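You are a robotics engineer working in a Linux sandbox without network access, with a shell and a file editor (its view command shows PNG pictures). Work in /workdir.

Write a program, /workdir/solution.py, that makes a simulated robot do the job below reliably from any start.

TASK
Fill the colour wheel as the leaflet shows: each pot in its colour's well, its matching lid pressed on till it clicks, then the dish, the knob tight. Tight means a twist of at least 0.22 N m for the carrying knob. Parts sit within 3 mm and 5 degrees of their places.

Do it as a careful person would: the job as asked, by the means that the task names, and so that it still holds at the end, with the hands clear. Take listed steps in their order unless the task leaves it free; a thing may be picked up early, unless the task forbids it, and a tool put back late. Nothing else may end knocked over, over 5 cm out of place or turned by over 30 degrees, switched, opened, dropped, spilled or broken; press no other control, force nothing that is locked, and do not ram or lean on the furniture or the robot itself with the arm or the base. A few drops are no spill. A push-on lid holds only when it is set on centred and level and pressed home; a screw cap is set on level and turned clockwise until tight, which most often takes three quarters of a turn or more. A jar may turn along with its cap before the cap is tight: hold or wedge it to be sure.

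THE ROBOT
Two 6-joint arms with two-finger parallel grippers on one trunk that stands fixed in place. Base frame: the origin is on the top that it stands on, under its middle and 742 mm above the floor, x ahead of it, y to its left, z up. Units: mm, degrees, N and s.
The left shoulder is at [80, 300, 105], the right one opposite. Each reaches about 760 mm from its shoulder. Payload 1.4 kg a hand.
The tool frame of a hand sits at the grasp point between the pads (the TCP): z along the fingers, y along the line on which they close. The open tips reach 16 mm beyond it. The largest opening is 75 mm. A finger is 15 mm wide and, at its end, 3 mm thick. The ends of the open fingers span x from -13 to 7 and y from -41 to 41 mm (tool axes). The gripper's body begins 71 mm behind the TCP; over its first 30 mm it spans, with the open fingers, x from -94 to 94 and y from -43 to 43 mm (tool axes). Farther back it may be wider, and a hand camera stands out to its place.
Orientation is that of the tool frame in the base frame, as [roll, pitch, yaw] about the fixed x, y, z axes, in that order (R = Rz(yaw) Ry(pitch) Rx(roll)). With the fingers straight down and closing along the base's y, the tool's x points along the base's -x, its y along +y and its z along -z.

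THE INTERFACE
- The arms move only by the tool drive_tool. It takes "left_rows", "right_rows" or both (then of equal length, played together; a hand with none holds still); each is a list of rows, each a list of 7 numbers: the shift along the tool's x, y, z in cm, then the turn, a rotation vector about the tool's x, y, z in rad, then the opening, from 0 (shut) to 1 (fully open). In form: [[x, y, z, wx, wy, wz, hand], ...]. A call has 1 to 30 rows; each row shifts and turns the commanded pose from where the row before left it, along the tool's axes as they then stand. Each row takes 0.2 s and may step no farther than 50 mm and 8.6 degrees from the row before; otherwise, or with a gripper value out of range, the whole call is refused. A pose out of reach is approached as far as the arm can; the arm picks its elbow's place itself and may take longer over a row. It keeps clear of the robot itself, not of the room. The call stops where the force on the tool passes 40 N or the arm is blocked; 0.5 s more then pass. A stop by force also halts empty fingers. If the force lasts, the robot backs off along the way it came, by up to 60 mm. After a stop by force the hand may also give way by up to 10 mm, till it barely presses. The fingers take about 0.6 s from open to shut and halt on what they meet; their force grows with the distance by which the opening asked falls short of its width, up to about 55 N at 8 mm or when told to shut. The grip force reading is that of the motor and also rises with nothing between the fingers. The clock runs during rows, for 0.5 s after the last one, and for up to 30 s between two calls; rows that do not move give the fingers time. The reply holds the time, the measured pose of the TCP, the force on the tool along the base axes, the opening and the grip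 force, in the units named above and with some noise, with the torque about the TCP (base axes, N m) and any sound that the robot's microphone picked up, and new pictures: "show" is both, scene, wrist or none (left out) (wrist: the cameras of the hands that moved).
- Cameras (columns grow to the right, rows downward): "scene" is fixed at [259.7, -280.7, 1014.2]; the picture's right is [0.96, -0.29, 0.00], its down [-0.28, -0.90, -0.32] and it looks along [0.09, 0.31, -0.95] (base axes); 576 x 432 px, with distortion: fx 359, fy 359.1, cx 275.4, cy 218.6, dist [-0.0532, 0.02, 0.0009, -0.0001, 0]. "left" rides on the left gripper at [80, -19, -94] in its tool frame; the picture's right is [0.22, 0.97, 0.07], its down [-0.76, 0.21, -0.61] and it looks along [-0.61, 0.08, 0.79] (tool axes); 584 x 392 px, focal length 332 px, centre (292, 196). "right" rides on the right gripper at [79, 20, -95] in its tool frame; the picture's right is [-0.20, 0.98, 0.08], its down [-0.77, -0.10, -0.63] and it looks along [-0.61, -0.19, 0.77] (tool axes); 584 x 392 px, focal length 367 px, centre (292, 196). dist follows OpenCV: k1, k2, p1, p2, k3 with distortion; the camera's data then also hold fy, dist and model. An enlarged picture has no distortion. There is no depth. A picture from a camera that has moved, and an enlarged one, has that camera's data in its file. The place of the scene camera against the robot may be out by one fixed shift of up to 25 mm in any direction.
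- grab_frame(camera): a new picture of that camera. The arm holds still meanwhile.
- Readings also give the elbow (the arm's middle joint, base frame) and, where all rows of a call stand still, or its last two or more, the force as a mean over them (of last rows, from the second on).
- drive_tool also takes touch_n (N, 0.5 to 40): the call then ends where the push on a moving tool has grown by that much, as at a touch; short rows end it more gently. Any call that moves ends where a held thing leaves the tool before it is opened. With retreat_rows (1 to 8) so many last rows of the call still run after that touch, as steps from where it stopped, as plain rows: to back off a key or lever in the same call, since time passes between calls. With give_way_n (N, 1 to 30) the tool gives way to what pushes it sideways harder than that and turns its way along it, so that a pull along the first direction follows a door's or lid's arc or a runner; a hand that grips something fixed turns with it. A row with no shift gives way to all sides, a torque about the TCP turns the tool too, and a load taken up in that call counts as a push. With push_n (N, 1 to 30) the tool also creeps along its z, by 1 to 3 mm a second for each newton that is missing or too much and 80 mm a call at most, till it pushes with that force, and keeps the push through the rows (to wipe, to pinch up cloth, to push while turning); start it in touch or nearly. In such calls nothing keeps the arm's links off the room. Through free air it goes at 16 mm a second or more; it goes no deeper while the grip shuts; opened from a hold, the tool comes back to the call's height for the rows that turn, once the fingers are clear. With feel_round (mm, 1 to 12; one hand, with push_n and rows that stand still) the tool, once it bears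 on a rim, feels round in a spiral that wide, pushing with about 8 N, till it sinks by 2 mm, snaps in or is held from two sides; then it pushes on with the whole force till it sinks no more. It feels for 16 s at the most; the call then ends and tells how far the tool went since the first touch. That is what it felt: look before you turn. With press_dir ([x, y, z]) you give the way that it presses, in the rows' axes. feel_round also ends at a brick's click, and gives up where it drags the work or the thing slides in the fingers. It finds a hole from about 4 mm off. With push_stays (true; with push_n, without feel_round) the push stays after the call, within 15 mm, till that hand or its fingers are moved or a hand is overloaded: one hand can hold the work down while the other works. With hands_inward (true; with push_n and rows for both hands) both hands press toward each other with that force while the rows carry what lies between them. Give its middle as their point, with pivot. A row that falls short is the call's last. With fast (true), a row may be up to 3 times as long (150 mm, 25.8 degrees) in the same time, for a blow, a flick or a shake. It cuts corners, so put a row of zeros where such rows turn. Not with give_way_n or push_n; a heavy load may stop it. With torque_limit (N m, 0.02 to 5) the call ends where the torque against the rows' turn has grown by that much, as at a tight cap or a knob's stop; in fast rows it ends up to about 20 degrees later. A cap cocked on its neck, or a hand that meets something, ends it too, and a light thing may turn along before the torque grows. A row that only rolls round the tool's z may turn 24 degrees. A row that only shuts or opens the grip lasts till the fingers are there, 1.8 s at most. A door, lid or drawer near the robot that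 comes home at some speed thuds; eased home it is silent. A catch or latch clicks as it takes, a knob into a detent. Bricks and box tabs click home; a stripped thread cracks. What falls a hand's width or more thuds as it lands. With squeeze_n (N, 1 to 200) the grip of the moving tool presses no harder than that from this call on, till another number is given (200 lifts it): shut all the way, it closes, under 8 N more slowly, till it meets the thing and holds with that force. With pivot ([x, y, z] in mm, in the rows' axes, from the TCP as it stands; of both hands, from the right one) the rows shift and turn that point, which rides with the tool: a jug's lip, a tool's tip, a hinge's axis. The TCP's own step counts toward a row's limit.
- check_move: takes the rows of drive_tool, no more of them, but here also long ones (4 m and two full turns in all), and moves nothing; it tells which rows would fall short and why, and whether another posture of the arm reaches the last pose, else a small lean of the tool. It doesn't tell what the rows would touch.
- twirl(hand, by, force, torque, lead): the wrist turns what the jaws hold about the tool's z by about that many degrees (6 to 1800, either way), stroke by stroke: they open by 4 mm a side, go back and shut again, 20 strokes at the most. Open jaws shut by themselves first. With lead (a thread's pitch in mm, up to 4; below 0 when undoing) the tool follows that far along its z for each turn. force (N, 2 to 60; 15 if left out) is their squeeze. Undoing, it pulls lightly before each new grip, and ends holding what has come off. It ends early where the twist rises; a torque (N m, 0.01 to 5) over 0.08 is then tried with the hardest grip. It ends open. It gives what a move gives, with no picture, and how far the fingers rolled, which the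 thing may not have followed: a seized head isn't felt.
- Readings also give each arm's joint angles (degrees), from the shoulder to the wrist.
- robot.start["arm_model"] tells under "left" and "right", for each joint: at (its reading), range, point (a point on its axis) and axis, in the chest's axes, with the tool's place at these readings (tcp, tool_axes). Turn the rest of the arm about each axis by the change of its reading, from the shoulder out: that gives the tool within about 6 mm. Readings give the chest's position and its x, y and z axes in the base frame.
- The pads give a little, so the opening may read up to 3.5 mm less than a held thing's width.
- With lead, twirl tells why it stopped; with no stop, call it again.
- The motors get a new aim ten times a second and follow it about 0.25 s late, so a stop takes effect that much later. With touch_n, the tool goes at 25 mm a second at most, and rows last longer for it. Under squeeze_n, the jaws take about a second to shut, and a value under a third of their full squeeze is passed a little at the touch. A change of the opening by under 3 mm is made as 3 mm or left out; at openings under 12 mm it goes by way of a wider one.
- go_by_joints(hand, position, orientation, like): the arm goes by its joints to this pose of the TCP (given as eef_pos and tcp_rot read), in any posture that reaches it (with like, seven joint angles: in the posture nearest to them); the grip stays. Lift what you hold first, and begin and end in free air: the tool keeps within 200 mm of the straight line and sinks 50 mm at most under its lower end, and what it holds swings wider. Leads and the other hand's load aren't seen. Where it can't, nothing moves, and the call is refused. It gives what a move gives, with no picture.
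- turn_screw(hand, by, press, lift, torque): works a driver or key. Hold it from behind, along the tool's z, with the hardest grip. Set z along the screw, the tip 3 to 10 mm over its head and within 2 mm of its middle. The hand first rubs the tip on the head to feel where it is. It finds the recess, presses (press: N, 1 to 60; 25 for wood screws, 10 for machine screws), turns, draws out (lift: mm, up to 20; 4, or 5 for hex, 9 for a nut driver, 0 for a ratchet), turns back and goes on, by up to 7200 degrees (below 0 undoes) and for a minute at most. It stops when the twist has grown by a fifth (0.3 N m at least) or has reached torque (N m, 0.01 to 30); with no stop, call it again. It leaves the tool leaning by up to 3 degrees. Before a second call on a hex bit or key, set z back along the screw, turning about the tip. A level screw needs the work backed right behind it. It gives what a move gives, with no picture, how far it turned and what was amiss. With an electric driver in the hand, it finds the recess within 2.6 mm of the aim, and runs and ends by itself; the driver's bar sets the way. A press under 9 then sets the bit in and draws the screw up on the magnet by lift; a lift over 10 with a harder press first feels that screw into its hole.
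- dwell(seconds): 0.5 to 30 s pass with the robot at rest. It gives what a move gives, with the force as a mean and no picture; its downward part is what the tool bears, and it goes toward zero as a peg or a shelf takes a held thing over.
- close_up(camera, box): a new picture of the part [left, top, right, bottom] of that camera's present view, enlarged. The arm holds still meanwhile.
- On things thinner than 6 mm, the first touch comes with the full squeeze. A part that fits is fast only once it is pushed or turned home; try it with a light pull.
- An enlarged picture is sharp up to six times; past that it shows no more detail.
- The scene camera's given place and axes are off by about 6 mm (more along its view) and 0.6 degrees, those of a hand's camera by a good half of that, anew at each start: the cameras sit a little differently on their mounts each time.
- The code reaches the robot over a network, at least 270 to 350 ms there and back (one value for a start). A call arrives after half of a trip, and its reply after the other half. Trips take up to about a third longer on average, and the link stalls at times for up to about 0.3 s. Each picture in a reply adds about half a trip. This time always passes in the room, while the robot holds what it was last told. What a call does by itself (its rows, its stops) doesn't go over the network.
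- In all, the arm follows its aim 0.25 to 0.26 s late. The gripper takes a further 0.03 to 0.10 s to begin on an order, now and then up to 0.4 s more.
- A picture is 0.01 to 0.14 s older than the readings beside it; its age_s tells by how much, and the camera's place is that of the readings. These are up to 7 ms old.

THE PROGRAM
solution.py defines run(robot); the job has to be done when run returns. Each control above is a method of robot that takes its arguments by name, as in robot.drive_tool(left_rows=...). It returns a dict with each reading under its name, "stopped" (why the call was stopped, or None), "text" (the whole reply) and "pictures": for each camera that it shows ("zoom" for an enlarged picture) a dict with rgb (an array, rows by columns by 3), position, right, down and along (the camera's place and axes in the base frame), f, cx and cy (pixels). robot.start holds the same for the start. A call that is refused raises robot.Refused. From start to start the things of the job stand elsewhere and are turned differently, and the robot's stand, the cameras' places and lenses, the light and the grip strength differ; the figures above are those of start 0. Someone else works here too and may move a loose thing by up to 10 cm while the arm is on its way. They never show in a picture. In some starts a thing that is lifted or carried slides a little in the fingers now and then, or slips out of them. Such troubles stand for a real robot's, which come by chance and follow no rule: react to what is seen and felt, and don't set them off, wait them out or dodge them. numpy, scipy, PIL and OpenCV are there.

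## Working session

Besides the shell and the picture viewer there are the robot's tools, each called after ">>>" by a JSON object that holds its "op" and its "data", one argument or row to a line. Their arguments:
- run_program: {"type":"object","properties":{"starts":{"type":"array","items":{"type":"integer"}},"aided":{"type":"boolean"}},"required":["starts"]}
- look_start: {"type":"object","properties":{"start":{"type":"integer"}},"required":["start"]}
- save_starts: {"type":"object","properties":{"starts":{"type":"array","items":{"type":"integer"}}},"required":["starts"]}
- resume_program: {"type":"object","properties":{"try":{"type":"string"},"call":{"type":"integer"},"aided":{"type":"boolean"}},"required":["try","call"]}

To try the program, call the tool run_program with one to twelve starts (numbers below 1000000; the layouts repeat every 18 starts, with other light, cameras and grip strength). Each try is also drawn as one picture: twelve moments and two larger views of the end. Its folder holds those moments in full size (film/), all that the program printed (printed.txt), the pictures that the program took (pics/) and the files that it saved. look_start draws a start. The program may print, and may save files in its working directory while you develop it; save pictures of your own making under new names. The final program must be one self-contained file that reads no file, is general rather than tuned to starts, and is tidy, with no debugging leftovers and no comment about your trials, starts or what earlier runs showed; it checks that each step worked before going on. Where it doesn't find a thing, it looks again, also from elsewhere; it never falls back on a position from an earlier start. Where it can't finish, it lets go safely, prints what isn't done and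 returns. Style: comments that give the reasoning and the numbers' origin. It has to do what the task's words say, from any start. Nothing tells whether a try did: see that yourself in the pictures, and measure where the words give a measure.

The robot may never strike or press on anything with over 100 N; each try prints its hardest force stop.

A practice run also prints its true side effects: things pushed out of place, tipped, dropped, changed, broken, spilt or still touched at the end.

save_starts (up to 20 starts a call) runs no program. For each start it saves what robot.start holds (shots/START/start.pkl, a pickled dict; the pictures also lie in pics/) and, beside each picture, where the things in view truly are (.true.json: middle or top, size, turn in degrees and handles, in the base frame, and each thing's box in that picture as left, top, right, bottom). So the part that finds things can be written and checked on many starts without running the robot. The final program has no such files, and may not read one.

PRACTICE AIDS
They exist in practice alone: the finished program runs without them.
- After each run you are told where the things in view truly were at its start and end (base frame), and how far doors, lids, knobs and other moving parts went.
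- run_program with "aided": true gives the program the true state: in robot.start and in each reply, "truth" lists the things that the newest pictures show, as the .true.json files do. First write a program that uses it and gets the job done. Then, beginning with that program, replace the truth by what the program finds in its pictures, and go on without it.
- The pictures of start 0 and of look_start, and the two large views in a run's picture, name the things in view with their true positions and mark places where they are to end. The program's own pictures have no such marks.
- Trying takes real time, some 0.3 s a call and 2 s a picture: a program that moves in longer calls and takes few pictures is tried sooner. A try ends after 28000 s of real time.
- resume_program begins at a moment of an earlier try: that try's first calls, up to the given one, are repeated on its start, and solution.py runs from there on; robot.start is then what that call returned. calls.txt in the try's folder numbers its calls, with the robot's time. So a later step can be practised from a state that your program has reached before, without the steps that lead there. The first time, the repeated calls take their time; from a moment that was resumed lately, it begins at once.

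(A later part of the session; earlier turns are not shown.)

```bash
cd /workdir && cat src/a_geometry.py src/b_vision.py src/c_things.py
```

```text
import copy

import cv2
import numpy as np
from scipy.ndimage import gaussian_filter1d, maximum_filter1d, minimum_filter1d
from scipy.optimize import least_squares, linear_sum_assignment
from scipy.spatial.transform import Rotation

# ---------------------------------------------------------------------------
# Geometry. Lengths are in mm, angles in degrees, poses are 4 x 4 matrices.
# ---------------------------------------------------------------------------

X, Y, Z = np.eye(3)


class Trouble(Exception):
    """A step did not work; the caller may look again and have another go."""


def norm(v):
    return np.linalg.norm(v, axis=-1)


def unit(v):
    return v / np.maximum(norm(v), 1e-9)[..., None]


def turn(axis, degrees=1.0):
    """Pose(s) turned about an axis, whose length multiplies the angle(s)."""
    vectors = np.radians(np.asarray(degrees, float))[..., None] * axis
    T = np.zeros(vectors.shape[:-1] + (4, 4))
    T[..., :3, :3] = Rotation.from_rotvec(vectors.reshape(-1, 3)).as_matrix().reshape(vectors.shape + (3,))
    T[..., 3, 3] = 1
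    return T


def shift(v):
    v = np.asarray(v, float)
    T = np.tile(np.eye(4), v.shape[:-1] + (1, 1))
    T[..., :3, 3] = v
    return T


def inv(T):
    return np.linalg.inv(T)


def apply(T, points):
    """Points carried by one pose, or a list of points by each of many poses."""
    origin = T[:3, 3] if T.ndim == 2 else T[..., None, :3, 3]
    return np.asarray(points, float) @ np.swapaxes(T[..., :3, :3], -1, -2) + origin


def turn_vector(T):
    return Rotation.from_matrix(T[:3, :3]).as_rotvec(degrees=True)


def nudge(T, step):
    """T shifted by step[:3] and turned about its own origin by step[3:], in the outer axes."""
    moved = turn(step[3:]) @ T
    moved[:3, 3] = T[:3, 3] + step[:3]
    return moved


def gap(A, B):
    """The step that nudges A onto B."""
    return np.r_[B[:3, 3] - A[:3, 3], turn_vector(B @ inv(A))]


def angle(a, b):
    return np.degrees(np.arccos(np.clip((unit(a) * unit(b)).sum(-1), -1, 1)))


def heading(v):
    return np.degrees(np.arctan2(v[..., 1], v[..., 0]))


def spoke(degrees):
    """Level unit vector(s) at these headings."""
    t = np.radians(degrees)
    return np.stack([np.cos(t), np.sin(t), 0 * t], -1)


def standing(origin, axis=Z):
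    """The pose of a round thing with this axis."""
    return shift(origin) @ turn(unit(np.cross(Z, axis) + 1e-7 * X), angle(Z, axis))


# ---------------------------------------------------------------------------
# Kinematics. The link lengths are those of robot.start["arm_model"]. A posture is
# (swing, shoulder, elbow, wrist pitch, wrist side, roll).
# ---------------------------------------------------------------------------

SHOULDER = np.array([20.0, 0, 105])
UPPER_ARM = 264.0
FOREARM = np.array([245.0, 0, 60])
WRIST = 74.0
HAND = np.array([44.0, 0, 166.3])
DOWN = turn(Y, 180)
# The joints' ranges less 3 degrees; the elbow stays off its stretched position at 14 degrees.
JOINT_LOW = np.array([-140, -80, 26, -85, -80, -115])
JOINT_HIGH = np.array([140, 112, 170, 85, 80, 115])


def links(q):
    """Poses of shoulder, elbow, wrist, hand root and TCP against the arm's foot."""
    swing, lift, bend, pitch, side, roll = np.moveaxis(np.asarray(q, float), -1, 0)
    shoulder = turn(Z, swing) @ shift(SHOULDER) @ turn(Y, lift)
    elbow = shoulder @ shift(UPPER_ARM * Z) @ turn(Y, bend - 90)
    wrist = elbow @ shift(FOREARM) @ turn(Y, pitch - 90)
    root = wrist @ shift(-WRIST * Z) @ turn(X, side) @ turn(Z, roll) @ DOWN
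    return shoulder, elbow, wrist, root, root @ shift(HAND)


def forward(q):
    return links(q)[-1]


def backward(T):
    """Posture(s) for TCP pose(s); a pose too far away comes out with the elbow stretched."""
    root = T[..., :3, 3] - T[..., :3, :3] @ HAND
    swing = heading(root)
    M = turn(Z, -swing) @ T @ DOWN
    lean = np.arctan2(M[..., 0, 2], M[..., 2, 2])
    side = -np.arcsin(np.clip(M[..., 1, 2], -1, 1))
    roll = np.arctan2(M[..., 1, 0], M[..., 1, 1])
    out = norm(root[..., :2]) - SHOULDER[0] + WRIST * np.sin(lean)
    up = root[..., 2] - SHOULDER[2] + WRIST * np.cos(lean)
    fore = norm(FOREARM)
    fold = np.arccos(np.clip((out**2 + up**2 - UPPER_ARM**2 - fore**2) / (2 * UPPER_ARM * fore), -1, 1))
    lift = np.arctan2(out, up) - np.arctan2(fore * np.sin(fold), UPPER_ARM + fore * np.cos(fold))
    bend = fold + np.arctan2(FOREARM[2], FOREARM[0])
    rest = np.degrees([lift, bend, lean + np.pi - lift - bend, side, roll])
    return np.stack([swing, *rest], -1)


def leeway(q):
    """Degrees to the nearest joint limit; below 0 the posture is out of reach."""
    return np.minimum(q - JOINT_LOW, JOINT_HIGH - q).min(-1)

# ---------------------------------------------------------------------------
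# Seeing. A thing is measured by sliding the outline of its model onto the edges in a
# hand camera's picture. The scene camera isn't used: the arms often fill its view.
# ---------------------------------------------------------------------------

# A point of an outline. Its tint weighs red, green and blue into a value that rises
# toward "inward"; with a width, the value dips along a line that wide instead.
EDGE = np.dtype([("at", float, 3), ("along", float, 3), ("inward", float, 3), ("tint", float, 3), ("width", float)])
AROUND = spoke(np.arange(0, 360, 7.5))
WHITE = np.ones(3) / 3


def edges(at, along, inward, tint, width=0.0):
    made = np.zeros(len(at), EDGE)
    for field, value in zip(EDGE.names, (at, along, inward, tint, width)):
        made[field] = value
    return made


def ring(radius, height, inward, tint, shown=True):
    whole = edges(radius * AROUND + height * Z, np.cross(Z, AROUND), inward, tint)
    return whole[np.broadcast_to(shown, len(whole))]


def carried(pose, outline):
    """An outline, given in this pose's axes, in the outer ones."""
    along, inward = (outline[way] @ pose[:3, :3].T for way in ("along", "inward"))
    return edges(apply(pose, outline["at"]), along, inward, outline["tint"], outline["width"])


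def flanks(eye, radius, low, high, tint):
    """The two straight sides of a cylinder's silhouette."""
    heights = np.arange(low + 2, high - 1, 2.5)[:, None] * Z
    half = np.degrees(np.arccos(min(1, radius / max(norm(eye[:2]), 1))))
    sides = [edges(radius * out + heights, Z, -out, tint) for out in spoke(heading(eye) + np.array([-half, half]))]
    return np.concatenate(sides)[:None if half > 45 else 0]


def cylinder_end(eye, radius, height, facing, tint):
    """The arc of a cylinder's silhouette at its end that faces up (1) or down (-1)."""
    near = AROUND @ eye > radius
    if (eye[2] - height) * facing > 0:
        return ring(radius, height, -AROUND, tint, ~near)
    return ring(radius, height, -facing * Z, tint, near)


def chroma(rgb):
    """Colour less its grey part. Its direction outlasts shade and glare."""
    return rgb - rgb.mean(-1, keepdims=True)


def hue_tint(degrees):
    return unit(np.cos(np.radians(np.asarray(degrees)[..., None] - [0, 120, 240])))


def sample(image, pixels):
    grid = pixels.astype(np.float32)
    return cv2.remap(image, grid[..., 0], grid[..., 1], cv2.INTER_LINEAR, borderMode=cv2.BORDER_REPLICATE)


class View:
    """A picture, its camera's pose, and a mask of where nothing known blocks the sight."""

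    def __init__(self, picture, pose, balance):
        self.rgb = (picture["rgb"] * balance).astype(np.float32)
        self.focal = picture["f"]
        self.centre = np.array([picture["cx"], picture["cy"]]) - 0.5  # counted from a pixel's middle
        self.pose = pose
        self.clear = np.zeros(self.rgb.shape[:2], np.float32)
        self.clear[3:-3, 3:-3] = 1

    @property
    def eye(self):
        return self.pose[:3, 3]

    def pixels(self, points):
        ahead = apply(inv(self.pose), points)
        return ahead[..., :2] / np.maximum(ahead[..., 2:], 5) * self.focal + self.centre

    def ground(self, pixel, height):
        """Where a pixel's ray comes down to this height."""
        ray = self.pose[:3, :3] @ np.r_[(pixel - self.centre) / self.focal, 1]
        return self.eye + ray * (height - self.eye[2]) / min(ray[2], -0.01)

    def sees(self, points):
        return sample(self.clear, self.pixels(points).reshape(1, -1, 2))[0] > 0.5

    def colours(self, points):
        """The colours at those of these points that are in sight."""
        return sample(self.rgb, self.pixels(points)[None])[0][self.sees(points)]

    def behind(self, bodies, border=3):
        """This view with convex bodies, given by their corners, masked out."""
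        view = copy.copy(self)
        view.clear = self.clear.copy()
        for corners in bodies:
            if apply(inv(self.pose), corners)[:, 2].max() > 5:
                hull = cv2.convexHull(self.pixels(corners).round().astype(np.int32))
                cv2.fillConvexPoly(view.clear, hull, 0)
                cv2.polylines(view.clear, [hull], True, 0, 2 * border)
        return view

    def hues(self):
        """Each pixel's chroma direction, faded out where it is nearly grey or blocked."""
        rgb = cv2.GaussianBlur(self.rgb, (0, 0), 0.8)
        colour = chroma(rgb)
        # Table, mat and walls stay under 0.25 in this measure of saturation.
        weight = np.clip((norm(colour) / (rgb.max(-1) + 15) - 0.17) / 0.12, 0, 1) * self.clear
        return unit(colour) * weight[..., None]

    def find(self, outline, pose, reach):
        """Looks for each visible point's edge within reach (mm) across it.

        Gives the points, the pixels of their edges, the normals there, and which were found.
        """
        outline = outline[self.sees(apply(pose, outline["at"]))]
        if not len(outline):
            return np.zeros((0, 3)), np.zeros((0, 2)), np.zeros((0, 2)), np.zeros(0, bool)
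        at, width = outline["at"], outline["width"]
        here = self.pixels(apply(pose, at))
        along, inward = (10 * (self.pixels(apply(pose, at + 0.1 * outline[way])) - here) for way in ("along", "inward"))
        normal = unit(along[:, ::-1] * [1, -1])
        stretch = (normal * inward).sum(1)
        normal[stretch < 0] *= -1
        span = np.clip(reach * self.focal / norm(apply(pose, at) - self.eye), 2, 30)
        # Steps of half a pixel; wide lines get longer ones, so that one filter suits all.
        step = np.maximum(0.5, width * abs(stretch) / 4)
        count = int(2 * span.max()) + 8
        offsets = step[:, None] * np.arange(-count, count + 1)
        rgb = sample(self.rgb, here[:, None] + normal[:, None] * offsets[..., None])
        # Edges are picked by how they look, then placed by the light itself (the picture's gamma undone),
        # since blur shifts their look toward the dark side.
        values = (np.array([rgb, rgb**2.2]) * outline["tint"][:, None]).sum(-1)
        look, light = np.where(width[:, None] > 0, 4 * gaussian_filter1d(values, 2, order=2), gaussian_filter1d(values, 1.6, order=1))
        peaks = (look == maximum_filter1d(look, 3)) & (abs(offsets) <= span[:, None])
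        liking = peaks * look / (1 + (offsets / span[:, None]) ** 2)
        rows, best = np.arange(len(at)), liking[:, 4:-4].argmax(1) + 4
        best += np.argmax([light[rows, best + k] for k in range(-2, 3)], 0) - 2
        before, peak, after = (light[rows, best + k] for k in (-1, 0, 1))
        between = np.clip(0.5 * (before - after) / np.minimum(before - 2 * peak + after, -1e-6), -1, 1)
        # Grain alone gives responses of up to about 1.
        return at, here + normal * (offsets[rows, best] + between * step)[:, None], normal, liking.max(1) > 1.3


def fit(outline, views, pose, spread, reach):
    """Slides an outline (a function of the camera's place) onto the pictures' edges.

    spread is how far the pose may be out, as (x, y, z, three turns); reach how far off its
    edges are sought at first. Gives the pose, the edge points met and those in sight.
    """
    start = pose
    stiffness = np.diag(np.asarray(spread, float) ** -2.0)
    for span in np.geomspace(reach, 0.8, 3 + int(np.log2(reach))):
        sightings = [(view, *view.find(outline(apply(inv(pose), view.eye)), pose, span)) for view in views]
        for _ in range(4):
            system, pull, met, seen = stiffness.copy(), stiffness @ gap(pose, start), 0, 0
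            for view, at, pixels, normal, found in sightings:
                points = apply(pose, at)
                now = view.pixels(points)
                miss = ((pixels - now) * normal).sum(1)
                depth = np.maximum(apply(inv(view.pose), points)[:, 2], 5)
                slope = np.c_[normal * view.focal, -((now - view.centre) * normal).sum(1)]
                slope = slope / depth[:, None] @ view.pose[:3, :3].T
                jacobian = np.c_[slope, np.radians(np.cross(points - pose[:3, 3], slope))]
                usual = np.maximum(0.6, 0.3 * span * view.focal / depth)
                weight = found / (1 + (miss / usual) ** 2) / usual
                system += jacobian.T * weight @ jacobian
                pull += jacobian.T @ (weight * miss)
                met += (found & (abs(miss) < 1.5 * usual)).sum()
                seen += len(at)
            pose = nudge(pose, np.linalg.solve(system, pull))
    return pose, met, seen


# ---------------------------------------------------------------------------
# The things. Their sizes were measured in close-up pictures; a kit is larger or smaller
# as a whole by a few percent. Each pose lies in the middle of the thing's underside.
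# ---------------------------------------------------------------------------

# In the leaflet's order, which runs clockwise round the wheel.
COLOURS = ("red", "orange", "yellow", "green", "teal", "blue", "purple", "pink")
TINTS = hue_tint([352, 22, 47, 115, 172, 228, 275, 328])
BROWN = hue_tint(16)


def plan_grid(xs, ys, height):
    return np.stack(np.meshgrid(xs, ys, [height], indexing="ij"), -1)[:, :, 0].astype(float)


class Thing:
    SOLIDS = []  # (radius, foot, top) of the cylinders that it is made of; the first is gripped
    GRIP = 0.0  # how far above its underside the fingertips end
    ENTRY = 0.0  # how far above its place it first meets what it goes onto

    def __init__(self, name, tint=WHITE, base=None, seat=(0, 0, 0)):
        self.name, self.tint = name, tint
        self.base, self.seat = base, np.array(seat, float)  # what it goes onto, and where on that
        self.scale = 1.0
        self.pose = None  # None while it is lost or held
        self.last_seen = np.zeros(3)
        self.home = False

    def outline(self, eye):
        outline = np.concatenate(self.sketch(eye / self.scale))
        outline["at"] *= self.scale
        return outline

    @property
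    def solids(self):
        return np.array(self.SOLIDS) * self.scale

    @property
    def width(self):
        return 2 * self.solids[0, 0]

    @property
    def radius(self):
        return self.solids[:, 0].max()

    @property
    def height(self):
        return self.solids[:, 2].max()

    @property
    def place(self):
        """The pose that it is to end in."""
        return self.base.pose @ shift(self.seat * self.scale)

    def lose(self):
        if self.pose is not None:
            self.last_seen = self.pose[:3, 3]
        self.pose, self.home = None, False

    def middle(self, pose=None):
        return apply(self.pose if pose is None else pose, self.height / 2 * Z)

    def bodies(self, pose=None):
        rims = [np.r_[radius * AROUND + low * Z, radius * AROUND + high * Z] for radius, low, high in self.solids]
        return [apply(self.pose if pose is None else pose, rim) for rim in rims]

    def skin(self, eye):
        """Points on its coloured side that face the camera."""
        radius, low, high = self.solids[0]
        facing = spoke(heading(eye) + np.arange(-50, 51, 10))
        return np.concatenate([radius * facing + height * Z for height in np.linspace(low, high, 7)[2:5]])

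    def likeness(self, view):
        """How much each pixel looks like it. Neighbouring colours lie 24 degrees of hue apart."""
        hues = view.hues()
        return norm(hues) * np.clip((20 - angle(hues, self.tint)) / 10, 0, 1)


class Pot(Thing):
    SOLIDS = [(19.9, 0, 31), (17.7, 31, 37)]
    GRIP, ENTRY = 16.0, 11.0

    def sketch(self, eye):
        parts = [cylinder_end(eye, 19.9, 1.5, -1, self.tint), flanks(eye, 19.9, 1.5, 28, self.tint),
                 ring(20, 29, -Z, self.tint, AROUND @ eye > 25), cylinder_end(eye, 17.2, 37, 1, WHITE)]
        if eye[2] > 45:
            # The paint lies 6 below the mouth, whose near rim hides a part of it.
            paint = 15.9 * AROUND + 31 * Z
            at_mouth = paint + (eye - paint) * 6 / (eye[2] - 31)
            parts += [ring(15.9, 31, -AROUND, self.tint, norm(at_mouth[:, :2]) < 15.5),
                      ring(15.9, 37, -AROUND, self.tint - WHITE / 2, AROUND @ eye > 15.9)]
        return parts


class Lid(Thing):
    SOLIDS = [(21.3, 0, 12.6)]
    GRIP, ENTRY = 2.5, 6.8

    def sketch(self, eye):
        return [cylinder_end(eye, 21.3, 0, -1, self.tint), flanks(eye, 21.3, 0, 11.8, self.tint),
                cylinder_end(eye, 21.3, 11.8, 1, self.tint)]

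    def skin(self, eye):
        return np.concatenate([radius * AROUND[::3] + self.height * Z for radius in (6, 13)])


class Dish(Thing):
    SOLIDS = [(15.3, 0, 23.4), (75, 0, 15.8)]
    GRIP, ENTRY = 13.0, 32.6  # it is held by its hub, above the ribs

    def sketch(self, eye):
        parts = [cylinder_end(eye, 74, 4, -1, WHITE)]
        if eye[2] > 30:
            parts += [ring(75, 15.8, -AROUND, WHITE), ring(71.5, 15.8, AROUND, WHITE), ring(4.35, 23.4, AROUND, WHITE)[::2]]
        return parts

    def likeness(self, view):
        """White is pale and, in any light, much brighter than the mat."""
        light = view.rgb.min(-1)
        return view.clear * np.clip((light - 100) / 50, 0, 1) * (norm(chroma(view.rgb)) < 0.15 * light)


class Knob(Thing):
    SOLIDS = [(17.8, 6, 27.4), (12, 0, 6)]
    GRIP, ENTRY = 9.0, 9.2

    def sketch(self, eye):
        parts = [cylinder_end(eye, 17.3, 6.5, -1, self.tint), flanks(eye, 17.5, 6, 26, self.tint),
                 cylinder_end(eye, 16.4, 27.4, 1, self.tint)]
        if eye[2] > 40:
            # Its top catches more light than its side.
            parts.append(ring(16.4, 27.4, -AROUND, WHITE, AROUND @ eye > 25))
        return parts

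    def likeness(self, view):
        """Brown is a dark, dull orange."""
        rgb = cv2.GaussianBlur(view.rgb, (0, 0), 1.2)
        strength = norm(chroma(rgb)) / (rgb.max(-1) + 15)
        dull = np.clip((strength - 0.12) / 0.08, 0, 1) * np.clip((160 - rgb.max(-1)) / 40, 0, 1)
        return view.clear * dull * np.clip((22 - angle(chroma(rgb), BROWN)) / 10, 0, 1)


class Wheel(Thing):
    FACE, WELL_FLOOR, COLLAR, STUD = 26.7, 15.7, 67.7, 100.3
    WELLS = 81.5 * spoke(-45 * np.arange(8))
    SOLIDS = [(111, 0, FACE), (17, FACE, COLLAR), (5, COLLAR, STUD)]

    def sketch(self, eye):
        parts = []
        for k, tint in enumerate(TINTS):
            well = ring(21.3, self.FACE, AROUND, tint)[::2]
            well["at"] += self.WELLS[k]
            border, rim = spoke(22.5 - 45 * k), spoke(np.arange(-18, 19, 3) - 45 * k)
            line = np.arange(32, 105, 5)[:, None] * border + self.FACE * Z
            parts += [well, edges(line, border, np.cross(Z, border), unit(tint + TINTS[k - 1]), 2.0),
                      edges(108.4 * rim + self.FACE * Z, np.cross(Z, rim), -rim, tint)]
        return parts

    def spot(self, view, around, extent, turns):
        """Matches the sectors' hues in a plan of the picture; gives the best pose near around."""
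        wide, near = np.arange(-extent - 108, extent + 109, 4), np.arange(-108, 109, 4)
        hues = sample(view.hues(), view.pixels(apply(around, plan_grid(wide, wide, self.FACE))))
        face = plan_grid(near, near, 0)
        matches = []
        for yaw in turns:
            sector = np.round((yaw - heading(face)) / 45).astype(int) % 8
            in_well = norm(face - apply(turn(Z, yaw), self.WELLS)[sector]) < 21
            painted = (norm(face) > 25) & (norm(face) < 107) & ~in_well
            pattern = painted[..., None] * (TINTS[sector] - TINTS.mean(0))
            likeness = cv2.matchTemplate(hues, pattern.astype(np.float32), cv2.TM_CCORR)
            i, j = np.unravel_index(likeness.argmax(), likeness.shape)
            matches.append((likeness.max(), 4 * i - extent, 4 * j - extent, yaw))
        _, x, y, yaw = max(matches)
        return around @ shift([x, y, 0]) @ turn(Z, yaw)
```

```bash
cd /workdir && cat src/d_arm.py src/e_scene.py
```

```text
# ---------------------------------------------------------------------------
# An arm. Its readings are degrees and millimetres out, so it carries its own corrections,
# which Scene.calibrate finds from pictures of the wheel.
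# ---------------------------------------------------------------------------

WIDEST = 75.0
# Friction holds each joint this many degrees behind its command.
STICTION = np.array([0.07, 0.18, 0.15, 0.5, 0.5, 0.55])
# Measured by pressing on the table: 450 N m / rad at the big joints, 11 at the wrist; here in N mm / degree^2.
STIFFNESS = np.array([137, 137, 137, 3.5, 3.5, 3.5])
# Raised over its own foot, out of the other arm's way.
PARKED = np.array([0.0, -10, 50, 80, 0, 0])
# A finger is a wedge with its front edge at x = 7. Traced in the hand cameras' pictures,
# from the tip up: (z, x of the back edge, thickness).
FINGER = np.array([(16, -4.3, 2.7), (11, -9.7, 3.4), (0, -17.9, 4.9), (-12, -26.9, 7), (-24, -45, 12), (-35, -62, 16.7), (-48, -92, 26)])
PADDING = 0.65  # the pads stand this far proud of the fingers
# The point of the pads that goes on a thing's axis: 4.5 short of the tip, mid-wedge.
PAD = np.array([0, 0, 11.5])


def finger_corners(width):
    """The corners of both fingers and of the rail that carries them, in the tool frame."""
    corners = np.array([(x, width / 2 + PADDING + y, z) for z, back, thick in FINGER for x in (back, 7) for y in (0, thick)])
    rail = np.array([(x, y, z) for x in (-92, 9) for y in (-66, 66) for z in (-80, -50)])
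    return corners, corners * [1, -1, 1], rail


def open_fingers(eye):
    """The open fingers' silhouette: down the back edge, over the tip and up the outer edge."""
    knots = np.array([(back, 0, z) for z, back, _ in FINGER[3::-1]] + [(6, 0, 16), (6, 2.7, 16)]
                     + [(7, thick, z) for z, _, thick in FINGER[2:6]]) + (WIDEST / 2 + PADDING) * Y
    inwards = [Y] * 4 + [-Z] + [-Y] * 4
    return np.concatenate([edges(np.linspace(a, b, 6)[1:-1] * mirror, unit(b - a) * mirror, inward * mirror, -WHITE)
                           for a, b, inward in zip(knots, knots[1:], inwards) for mirror in (1, 1 - 2 * Y)])


def hand_balls(width, camera):
    """Balls (x, y, z, radius) that fill the hand. Those far from the tips have 4 mm to spare."""
    balls = [(x, side * (width / 2 + PADDING + thick / 2), z - 1.5, thick / 2)
             for (z, back, thick), count in zip(FINGER, (2, 3, 4, 4, 4, 4, 5))
             for x in np.linspace(back + thick / 2, 7 - thick / 2, count) for side in (-1, 1)]
    balls += [(x, y, -69, 21) for x in (-80, -55, -30, -5) for y in (-31, 0, 31)]
    balls += [(-44, 0, -110, 38), (-44, 0, -166, 52), (-78, 0, -94, 24)]
    housing = apply(camera, -12 * Z)
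    balls += [(*housing, 24), (45, housing[1], -113, 16), (15, housing[1], -116, 16)]
    return np.array(balls)


def camera_pose(picture):
    pose = shift(picture["position"])
    pose[:3, :3] = Rotation.from_matrix(np.c_[picture["right"], picture["down"], picture["along"]]).as_matrix()
    return pose


def paced(path):
    """Rows along a path of postures, slow at both ends and well within 50 mm and 8.6 degrees each."""
    poses = forward(path)
    steps = inv(poses[:-1]) @ poses[1:]
    turns = np.degrees(Rotation.from_matrix(steps[:, :3, :3]).magnitude())
    sizes = np.max([norm(steps[:, :3, 3]) / 24, turns / 4.5, abs(np.diff(path, axis=0)).max(1) / 5], 0)
    gone = np.r_[0, np.cumsum(sizes + 1e-6)]
    wanted = gone[-1] * np.sin(np.linspace(0, np.pi / 2, int(gone[-1]) + 3)[1:]) ** 2
    return np.stack([np.interp(wanted, gone, joint) for joint in path.T], -1)


class Arm:
    def __init__(self, robot, side):
        self.robot, self.side = robot, side
        self.mount = shift([*robot.start["arm_model"][side]["point"][0][:2], 0])
        self.foot = self.mount
        self.offsets = np.zeros(6)
        self.lag = np.zeros(6)
        self.balance = np.ones(3)
        self.opening = WIDEST
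        self.station = PARKED  # where it stays while the other arm moves
        self.load = self.hold = None  # the held thing and its pose in the tool frame
        self.read(robot.start)
        self.camera = self.bracket = inv(self.tool) @ camera_pose(robot.start["pictures"][side])

    def read(self, reply):
        pose = shift(reply[self.side + "_eef_pos"])
        pose[:3, :3] = Rotation.from_euler("xyz", reply[self.side + "_tcp_rot"], degrees=True).as_matrix()
        self.q = backward(inv(self.mount) @ pose)
        self.width = reply[self.side + "_width"]
        self.pictures = dict(reply["pictures"])
        self.force = np.array(reply.get(self.side + "_mean force", reply[self.side + "_ft_force"]))
        return reply

    def pose(self, q):
        return self.foot @ forward(q + self.offsets)

    def posture(self, pose):
        return backward(inv(self.foot) @ pose) - self.offsets

    @property
    def tool(self):
        return self.pose(self.q)

    @property
    def held(self):
        return self.tool @ self.hold

    def balls(self, q, width, laden):
        """Centres and radii of balls that fill the hand, the forearm and, if laden, the load."""
        _, elbow, wrist, _, tool = (self.foot @ link for link in links(q + self.offsets))
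        hand = hand_balls(width, self.camera)
        if laden and self.load:
            hand = np.r_[hand, np.pad(np.concatenate(self.load.bodies(self.hold))[::3], ((0, 0), (0, 1)))]
        forearm = [elbow[..., None, :3, 3] * (1 - k) + wrist[..., None, :3, 3] * k for k in (0, 0.35, 0.7, 1)]
        return np.concatenate([apply(tool, hand[:, :3]), *forearm], -2), np.r_[hand[:, 3], [45] * 4]

    def stump(self):
        """Its foot plate and first joints, as cylinders (pose, radius, low, high)."""
        plate = [(self.foot @ shift(y * Y), 45, 0, 22) for y in (-70, -25, 25, 70)]
        return plate + [(self.foot, 52, 0, 140)]

    def limbs(self, q):
        """The rest of the arm in this posture, as cylinders."""
        shoulder, elbow, wrist, _, tool = (self.foot @ link for link in links(q + self.offsets))
        forearm = standing(elbow[:3, 3], wrist[:3, 3] - elbow[:3, 3])
        return [(shoulder, 42, 0, 305), (forearm, 45, 0, 295), (tool, 105, -230, -45), (tool, 60, -45, 16)]

    def view(self, picture, past_fingers=True):
        view = View(picture, self.tool @ self.camera, self.balance)
        if past_fingers:
            view = view.behind([apply(self.tool, corners) for corners in finger_corners(self.width)], 5)
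        view.arm, view.q = self, self.q
        return view

    def picture(self):
        """The picture that came with the last move, or else a new one."""
        if self.side not in self.pictures:
            self.play([self.q], show="wrist")
        return self.pictures.pop(self.side)

    def look(self):
        return self.view(self.picture())

    def find_fingers(self, views):
        """Corrects the camera's seat by the open fingers, which alone are dark in all these views."""
        view = copy.copy(views[0])
        brightest = np.max([view.rgb for view in views], (0, 3))
        view.rgb = np.dstack([np.minimum(brightest, 130)] * 3)
        view.pose, view.clear = self.bracket, np.ones_like(view.clear)
        seat, met, seen = fit(open_fingers, [view], np.eye(4), [8] * 3 + [0.3] * 3, 12)
        note("fingers", self.side, seat[:3, 3], met, seen)
        if met > 0.7 * seen:
            self.camera = self.bracket = inv(seat) @ self.bracket

    def send(self, aims, **options):
        """Takes the commanded posture from the first of these through the others, one a row."""
        poses = forward(aims)
        rows = [np.r_[step[:3, 3] / 10, np.radians(turn_vector(step)), self.opening / WIDEST].tolist()
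                for step in inv(poses[:-1]) @ poses[1:]]
        for first in range(0, len(rows), 30):
            reply = self.read(self.robot.drive_tool(**{self.side + "_rows": rows[first:first + 30]}, **options))
            tell(reply)
            if self.load and self.width < self.load.width - 10:
                lost, self.load = self.load, None
                lost.last_seen = self.tool[:3, 3]
                raise Trouble(f"the {lost.name} slipped out")
            if reply["stopped"]:
                break
        return reply

    def play(self, postures, **options):
        """Drives through these postures. Gives the last reply."""
        aims, before = [self.q + self.lag], self.q
        for q in postures:
            # Leading each joint by its friction makes a long move end within about 2 mm.
            self.lag = np.clip(self.lag + 0.1 * (q - before), -STICTION, STICTION)
            aims.append(q + self.lag)
            before = q
        return self.send(aims, **options)

    def line(self, *poses, pace=8.0, rest=0, **options):
        """Goes straight through these poses, by pace mm a row, and rests for some rows."""
        path = []
        for start, end in zip((self.tool, *poses), poses):
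            step = gap(start, end)
            count = int(max(norm(step[:3]) / pace, norm(step[3:]) / 4)) + 1
            path += [nudge(start, step * (k + 1) / count) for k in range(count)]
        postures = self.posture(np.array(path + path[-1:] * rest))
        if leeway(postures).min() < min(-2.5, leeway(self.q) - 0.5):
            raise Trouble("a pose is out of reach")
        return self.play(postures, **options)

    def shift_by(self, step, rows=2, **options):
        """A fine move by the three big joints alone, since the wrist sticks most."""
        slopes = 10 * (self.pose(self.q + 0.1 * np.eye(6)[:3])[:, :3, 3] - self.tool[:3, 3])
        turns = np.linalg.solve(slopes @ slopes.T + 0.05 * np.eye(3), slopes @ step)
        shares = np.minimum(np.arange(1, rows + 2) / rows, 1)
        return self.play(self.q + shares[:, None] * np.r_[turns, 0, 0, 0], **options)

    def settle(self, point, within):
        for _ in range(4):
            if norm(point - self.tool[:3, 3]) > within:
                self.shift_by(0.85 * (point - self.tool[:3, 3]))

    def fingers(self, opening, **options):
        self.opening = min(opening, WIDEST)
        return self.play([self.q] * 2, **options)

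    def bear_down(self, force):
        """Presses down harder and harder until something snaps, then eases off. Tells whether it did.

        Left alone, the soft wrist would send up to half of the push sideways, so each joint
        is led by as much as it gives under a push that is plumb.
        """
        start = aim = self.q + self.lag
        rest, snapped = self.force, False
        for share in (0.3, 0.55, 0.75, 0.9, 1, 1, 1):
            slopes = 10 * (apply(self.pose(self.q + 0.1 * np.eye(6)), [PAD])[:, 0] - apply(self.tool, PAD))
            step = slopes @ np.clip(self.force - rest - share * force * Z, -10, 10) / STIFFNESS
            reply = self.send(aim + np.minimum(np.arange(6) / 3, 1)[:, None] * step)
            aim = aim + step
            note("   bear", self.force - rest, aim - self.q, gap(self.pose(start), self.tool))
            snapped = "snap" in reply["text"]
            if reply["stopped"]:
                return snapped  # after a stop the robot has eased off by itself
            if snapped:
                break
        self.send(np.linspace(aim, start, 8))
        note("   eased", self.force - rest, gap(self.pose(start), self.tool))
        return snapped

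    def press(self, force, rows, **options):
        """Pushes straight down."""
        return self.play([self.q] * rows, push_n=force, press_dir=(-self.tool[2, :3]).tolist(), **options)


# ---------------------------------------------------------------------------
# The scene. Its origin is where the wheel first stands, on top of the mat.
# ---------------------------------------------------------------------------

TABLE = -11.3  # the mat's thickness
SURE = 0.45  # a true outline meets edges along 0.6 to 0.9 of its length, a false one along up to 0.4


def box_distance(beyond):
    """Signed distance to a box, from how far a point lies beyond each pair of its sides."""
    return norm(np.maximum(beyond, 0)) + np.minimum(beyond.max(-1), 0)


def cylinder_distance(points, radius, low, high):
    heights = points[..., 2]
    return box_distance(np.stack([np.hypot(points[..., 0], points[..., 1]) - radius, np.maximum(low - heights, heights - high)], -1))


def convincing(met, seen):
    """The share of an outline that met edges, marked down where little of it was in sight."""
    return met / (seen + 12)


class Scene:
    def __init__(self, arms):
        self.arms = arms
        self.wheel = wheel = Wheel("wheel")
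        self.pots = [Pot(f"{colour} pot", tint, wheel, well + Wheel.WELL_FLOOR * Z)
                     for colour, tint, well in zip(COLOURS, TINTS, Wheel.WELLS)]
        self.lids = [Lid(f"{colour} lid", pot.tint, pot, 30.2 * Z) for colour, pot in zip(COLOURS, self.pots)]
        self.dish = Dish("dish", WHITE, wheel, Wheel.COLLAR * Z)
        self.knob = Knob("knob", BROWN - 0.45 * WHITE, self.dish, 23.4 * Z)
        self.parts = [*self.pots, *self.lids, self.dish, self.knob]
        self.sightings = []
        self.chance = np.random.default_rng(0)
        self.mat = np.eye(4)
        self.mat_half = np.array([180.0, 370])
        self.wall = 380.0
        # The robot's base frame. Until the wheel is seen, the origin is the middle of the arms' reach.
        self.stand = shift(-450 * X)
        for arm in arms:
            arm.foot = self.stand @ arm.mount

    def standing_about(self, but=()):
        return [thing for thing in (self.wheel, *self.parts) if thing.pose is not None and thing not in but]

    def unblocked(self, view, thing, pose):
        """The view with whatever stands between the camera and this thing masked out."""
        if thing is self.wheel:
            return view.behind(thing.bodies(pose)[1:] + [body for other in self.standing_about([thing]) for body in other.bodies()])
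        distance = norm(thing.middle(pose) - view.eye)
        bodies = [body for other in self.standing_about([thing]) for body in other.bodies()
                  if norm(body.mean(0) - view.eye) < distance]
        disc, *post = self.wheel.bodies()
        if norm((pose - self.wheel.pose)[:2, 3]) < self.wheel.radius:
            bodies = [body for body in bodies if not np.array_equal(body, disc)]
        return view.behind(bodies, 2)

    def other(self, arm):
        return self.arms[arm is self.arms[0]]

    def measure(self, thing, view, pose, spread, reach):
        """A thing's pose as this view has it, fitted from a guess, and how convincing it is."""
        view = self.unblocked(view, thing, pose)
        pose, met, seen = fit(thing.outline, [view], pose, spread, reach)
        return pose, convincing(met, seen) - self.off_colour(thing, view, pose)

    def off_colour(self, thing, view, pose):
        """A mark-down for a pot or lid whose colour comes nearer to that of another."""
        colours = view.colours(apply(pose, thing.skin(apply(inv(pose), view.eye))))
        if thing in (self.dish, self.knob) or not len(colours):
            return 0
        apart = angle(chroma(np.median(colours, 0)), np.array([thing.tint] + [pot.tint for pot in self.pots]))
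        return max(apart[0] - apart.min(), apart[0] - 20) / 50

    def in_sight(self, thing, view, pose):
        """What shows of the outline of the wheel or of a thing on it."""
        outline = thing.outline(apply(inv(pose), view.eye))
        points = apply(pose, outline["at"])
        proud = apply(inv(self.wheel.pose), points)[:, 2] > Wheel.FACE * thing.scale - 0.5
        return outline[proud & self.unblocked(view, thing, pose).sees(points)]

    def measure_together(self, things, view, spread, reach):
        """The pose of the first of these things, by all of them as one body, and how convincing it is."""
        pose = things[0].pose
        outline = np.concatenate([carried(inv(pose) @ thing.pose, self.in_sight(thing, view, thing.pose)) for thing in things])
        pose, met, seen = fit(lambda eye: outline, [view], pose, spread, reach)
        return pose, convincing(met, seen)

    def move_wheel(self, pose):
        """What is on the wheel goes with it."""
        change = pose @ inv(self.wheel.pose)
        for thing in [self.wheel] + [part for part in self.parts if part.home]:
            thing.pose = change @ thing.pose

    # --- Calibration ---

    def sight_wheel(self, view, extent, turns=(0,)):
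        """The wheel's pose as this view has it, sought within extent of the known one, or None."""
        pose = self.wheel.spot(view, self.wheel.pose, extent, turns)
        pose, met, seen = fit(self.wheel.outline, [self.unblocked(view, self.wheel, pose)], pose, [20] * 3 + [5] * 3, 10)
        return pose if met > 100 and convincing(met, seen) > 0.6 else None

    def add_sighting(self, view, pose):
        outline = self.wheel.outline(view.eye)[::2]
        at, pixels, normal, found = self.unblocked(view, self.wheel, pose).find(outline, pose, 0.8)
        good = found & (norm(pixels - view.pixels(apply(pose, at))) < 1)
        self.sightings.append((view, at[good] / self.wheel.scale, pixels[good], normal[good]))

    def calibrate(self):
        """Fits the joints' offsets, the feet, the cameras' seats and the kit's size to the sightings."""
        arm_doubt = np.r_[0.1, [2.5] * 5, [6] * 3, [1.5] * 3, [0.4] * 3, [0.35] * 3]
        doubt = np.r_[0.03, [40] * 3, 1, 1, 8, arm_doubt, arm_doubt]

        def misses(guess):
            values = guess * doubt
            for thing in (self.wheel, *self.parts):
                thing.scale = 1 + values[0]
            for arm, (offsets, foot, camera) in zip(self.arms, values[7:].reshape(2, 3, 6)):
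                arm.offsets, arm.camera = offsets, nudge(np.eye(4), camera) @ arm.bracket
                arm.foot = nudge(nudge(self.stand, values[1:7]) @ arm.mount, foot)
                views = [sighting[0] for sighting in self.sightings if sighting[0].arm is arm]
                for view, tool in zip(views, arm.pose(np.array([view.q for view in views] + [arm.q]))):
                    view.pose = tool @ arm.camera
            # A picture's edges share the joints' play, so each counts as if it were 8 px out.
            return np.concatenate([guess] + [((view.pixels(at * self.wheel.scale) - pixels) * normal).sum(1) / 8
                                             for view, at, pixels, normal in self.sightings])

        left = misses(least_squares(misses, 0 * doubt, ftol=1e-4).x)
        return 8 * left[len(doubt):].std()

    def learn_colours(self, views):
        """Takes each camera's colour cast from the wheel's white middle, and the hues from its sectors."""
        def colour(views, points):
            points = (points + Wheel.FACE * Z) * self.wheel.scale
            views = [self.unblocked(view, self.wheel, self.wheel.pose) for view in views]
            return np.median(np.concatenate([view.colours(points) for view in views]), 0)

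        for arm in self.arms:
            own = [view for view in views if view.arm is arm]
            white = colour(own, 21 * AROUND)
            arm.balance = white.mean() / white
            for view in own:
                view.rgb *= arm.balance
        for pot, lid, well in zip(self.pots, self.lids, Wheel.WELLS):
            pot.tint = lid.tint = unit(chroma(colour(views, 0.6 * well + 6 * AROUND)))

    # --- The mat and the wall ---

    def measure_room(self, views):
        """Finds the mat's sides, where dark turns to light, and the foot of the wall on the left."""
        views = [view.behind(self.wheel.bodies()) for view in views]

        def steps(yaw, ranges, half_length, height):
            """The median step in log brightness across each line that lies square to this heading."""
            points = apply(turn(Z, yaw), plan_grid(ranges, np.arange(-half_length, half_length, 6), height))
            rises = []
            for view in views:
                pixels = view.pixels(points)
                good = (sample(view.clear, pixels) > 0.9) & (angle(view.eye - points, Z) < 62)
                rise = gaussian_filter1d(np.log(sample(view.rgb, pixels)[..., 0] + 10), 3, axis=0, order=1, mode="nearest")
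                rises.append(np.ma.array(rise, mask=~minimum_filter1d(good, 11, axis=0)))
            rises = np.ma.concatenate(rises, 1)
            return np.ma.median(rises, 1).filled(0) * (rises.count(1) > 12)

        for k, (ranges, half_length) in enumerate([(np.arange(150.0, 215), 330), (np.arange(330.0, 440), 160)]):
            strength = sum(np.sqrt(steps(90 * k + yaw, ranges, half_length, 0).clip(0)) for yaw in (0, 180))
            note("mat", ranges[strength.argmax()], strength.max())
            if strength.max() < 0.1:
                return False
            self.mat_half[k] = ranges[strength.argmax()]
        # A wall that doesn't show is taken to begin right behind the mat.
        ranges = self.mat_half[1] + np.arange(24, 120)
        strength = abs(steps(90, ranges, 200, TABLE))
        peaks = (strength == maximum_filter1d(strength, 7)) & (strength > 0.35 * strength.max())
        self.wall = ranges[peaks.argmax()]
        note("wall", self.wall, ranges[peaks], (100 * strength[peaks]).round(1))
        return True

    def off_mat(self, points):
        return box_distance(abs(apply(inv(self.mat), points)[..., :2]) - self.mat_half)

    def clearance(self, centres, radii, but=(), more=()):
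        """The least gap between these balls and the room, the things and more cylinders."""
        on_mat = apply(inv(self.mat), centres)
        x, y, z = np.moveaxis(on_mat, -1, 0)
        # Fingertips have to come within 3 mm of the floor, so it is counted 6 farther off.
        floor = 6 + np.minimum(z - TABLE, box_distance(abs(on_mat + 50 * Z) - [*self.mat_half, 50]))
        # The leaflet stands behind the mat and leans back by over 25 degrees.
        leaflet = 0.9 * (self.mat_half[0] + 15 - x) + 0.42 * z
        gaps = np.min([floor, leaflet, self.wall - y], 0)
        cylinders = [(thing.pose, *solid) for thing in self.standing_about(but) for solid in thing.solids]
        cylinders += [(self.stand, 60, 0, 1000), *more] + [part for arm in self.arms for part in arm.stump()]
        for pose, radius, low, high in cylinders:
            near = norm(centres - pose[:3, 3]) < radii + np.hypot(radius, max(high, -low)) + 50
            gaps[near] = np.minimum(gaps[near], cylinder_distance(apply(inv(pose), centres[near]), radius, low, high))
        return (gaps - radii).min(-1)

    def room(self, arm, q, width=None, but=()):
        """The clearance of an arm in these postures while the other is at its station.

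        With a width it is that of the bare hand so far open, else of the hand as it is.
        """
        other = self.other(arm)
        return self.clearance(*arm.balls(q, width or max(arm.width, arm.opening), width is None), but, other.limbs(other.station))

    # --- Finding loose things ---

    def rests(self, thing, spot):
        """The ways that a thing can rest about this spot, as (pose, spread, handicap)."""
        beyond = self.off_mat(spot)
        outward = unit(np.array([self.off_mat(spot + way) - beyond for way in np.eye(3)]))
        floors = [0.0] * int(beyond < 15) + [TABLE] * int(beyond > thing.radius - 15)
        if norm(spot[:2] - self.wheel.pose[:2, 3]) < self.wheel.radius:
            floors = [Wheel.FACE * thing.scale]

        def posed(height, axis):
            return standing(np.r_[spot[:2], height], axis) @ shift(-thing.height / 2 * Z)

        ways = [(posed(floor + thing.height / 2, Z), [15, 15, 1.5, 0.5, 0.5, 1], 0) for floor in floors]
        if -12 < beyond < thing.radius + 20:
            # Over the mat's edge it leans by 17 to 29 degrees, with its rim on the table.
            ways.append((posed(TABLE + 0.37 * thing.radius + 0.46 * thing.height, Z + 0.4 * outward), [15, 15, 2, 5, 5, 1], 0.02))
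        if isinstance(thing, (Pot, Knob)):
            ways += [(posed(floor + thing.radius, axis), [15, 15, 2, 4, 4, 30], 0.06) for floor in floors for axis in AROUND[::6]]
        return ways

    def readings(self, thing, views, spot):
        """Fits of each way to rest at this spot, as (merit, pose)."""
        about = shift(spot * [1, 1, 0])
        views = [self.unblocked(view, thing, about) for view in views if view.sees(spot + thing.radius * AROUND).mean() > 0.5]
        views.sort(key=lambda view: norm(view.eye - spot) / (0.01 + view.sees(spot + thing.radius * AROUND).mean()))
        for view in views[:2]:
            for pose, spread, handicap in self.rests(thing, spot):
                pose, met, seen = fit(thing.outline, [view], pose, spread, 12)
                yield convincing(met, seen) - handicap - self.off_colour(thing, view, pose), pose

    def spots(self, thing, views):
        """The likeliest places of a thing, from a plan of where the pictures show its colour."""
        far, side = self.mat_half + 30
        grid = apply(self.mat, plan_grid(np.arange(-far - 200, far, 4), np.arange(-side - 60, side + 60, 4), 14))
        total, count = 0, 0.3
        for view in views:
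            view = view.behind(self.wheel.bodies())
            pixels = view.pixels(grid)
            steep = np.clip((65 - angle(view.eye - grid, Z)) / 25, 0, 1)
            total = total + steep * sample(thing.likeness(view).astype(np.float32), pixels)
            count = count + steep * sample(view.clear, pixels)
        plan = total / count
        blobs = cv2.GaussianBlur(plan, (0, 0), thing.radius / 8) - cv2.GaussianBlur(plan, (0, 0), thing.radius / 3)
        peaks = (blobs == cv2.dilate(blobs, np.ones((11, 11)))) & (blobs > 0.08)
        return grid[peaks][np.argsort(-blobs[peaks])[:5]]

    def identify(self, things, views):
        """Gives those of these things that show in the views their poses, one thing to a site."""
        found = [(merit, pose, k) for k, thing in enumerate(things) for spot in self.spots(thing, views)
                 for merit, pose in self.readings(thing, views, spot) if merit > SURE]
        sites = [(thing.middle(), thing.radius) for thing in self.standing_about([self.wheel])]
        known, poses = len(sites), {}
        gains = np.zeros((len(things), known + len(found)))
        for merit, pose, k in sorted(found, key=lambda reading: -reading[0]):
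            sites.append((things[k].middle(pose), things[k].radius))
            site = next(n for n, (middle, radius) in enumerate(sites) if norm(middle - sites[-1][0]) < 0.6 * (radius + things[k].radius))
            if site < len(sites) - 1:
                sites.pop()
            if site >= known and not gains[k, site]:
                gains[k, site], poses[k, site] = merit - SURE, pose
        for k, site in zip(*linear_sum_assignment(gains, maximize=True)):
            things[k].pose = poses.get((k, site))
            things[k].merit = gains[k, site] + SURE

    def refresh(self, view):
        """Measures the loose things close to the camera anew; those that have gone are lost."""
        for thing in self.standing_about([self.wheel]):
            if thing.home or norm(thing.middle() - view.eye) > 250:
                continue
            if self.unblocked(view, thing, thing.pose).sees(thing.bodies()[0]).mean() > 0.75:
                pose, merit = self.measure(thing, view, thing.pose, [10, 10, 2, 3, 3, 10], 10)
                merit, pose = max([(merit, pose), *self.readings(thing, [view], thing.middle())], key=lambda reading: reading[0])
                note("   see", thing.name, merit, gap(thing.pose, pose)[:3], "at", pose[:3, 3], "tilt", angle(pose[:3, 2], Z))
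                if merit > SURE:
                    thing.pose = pose
                else:
                    thing.lose()
        self.identify([thing for thing in self.parts if thing.pose is None], [view])
```

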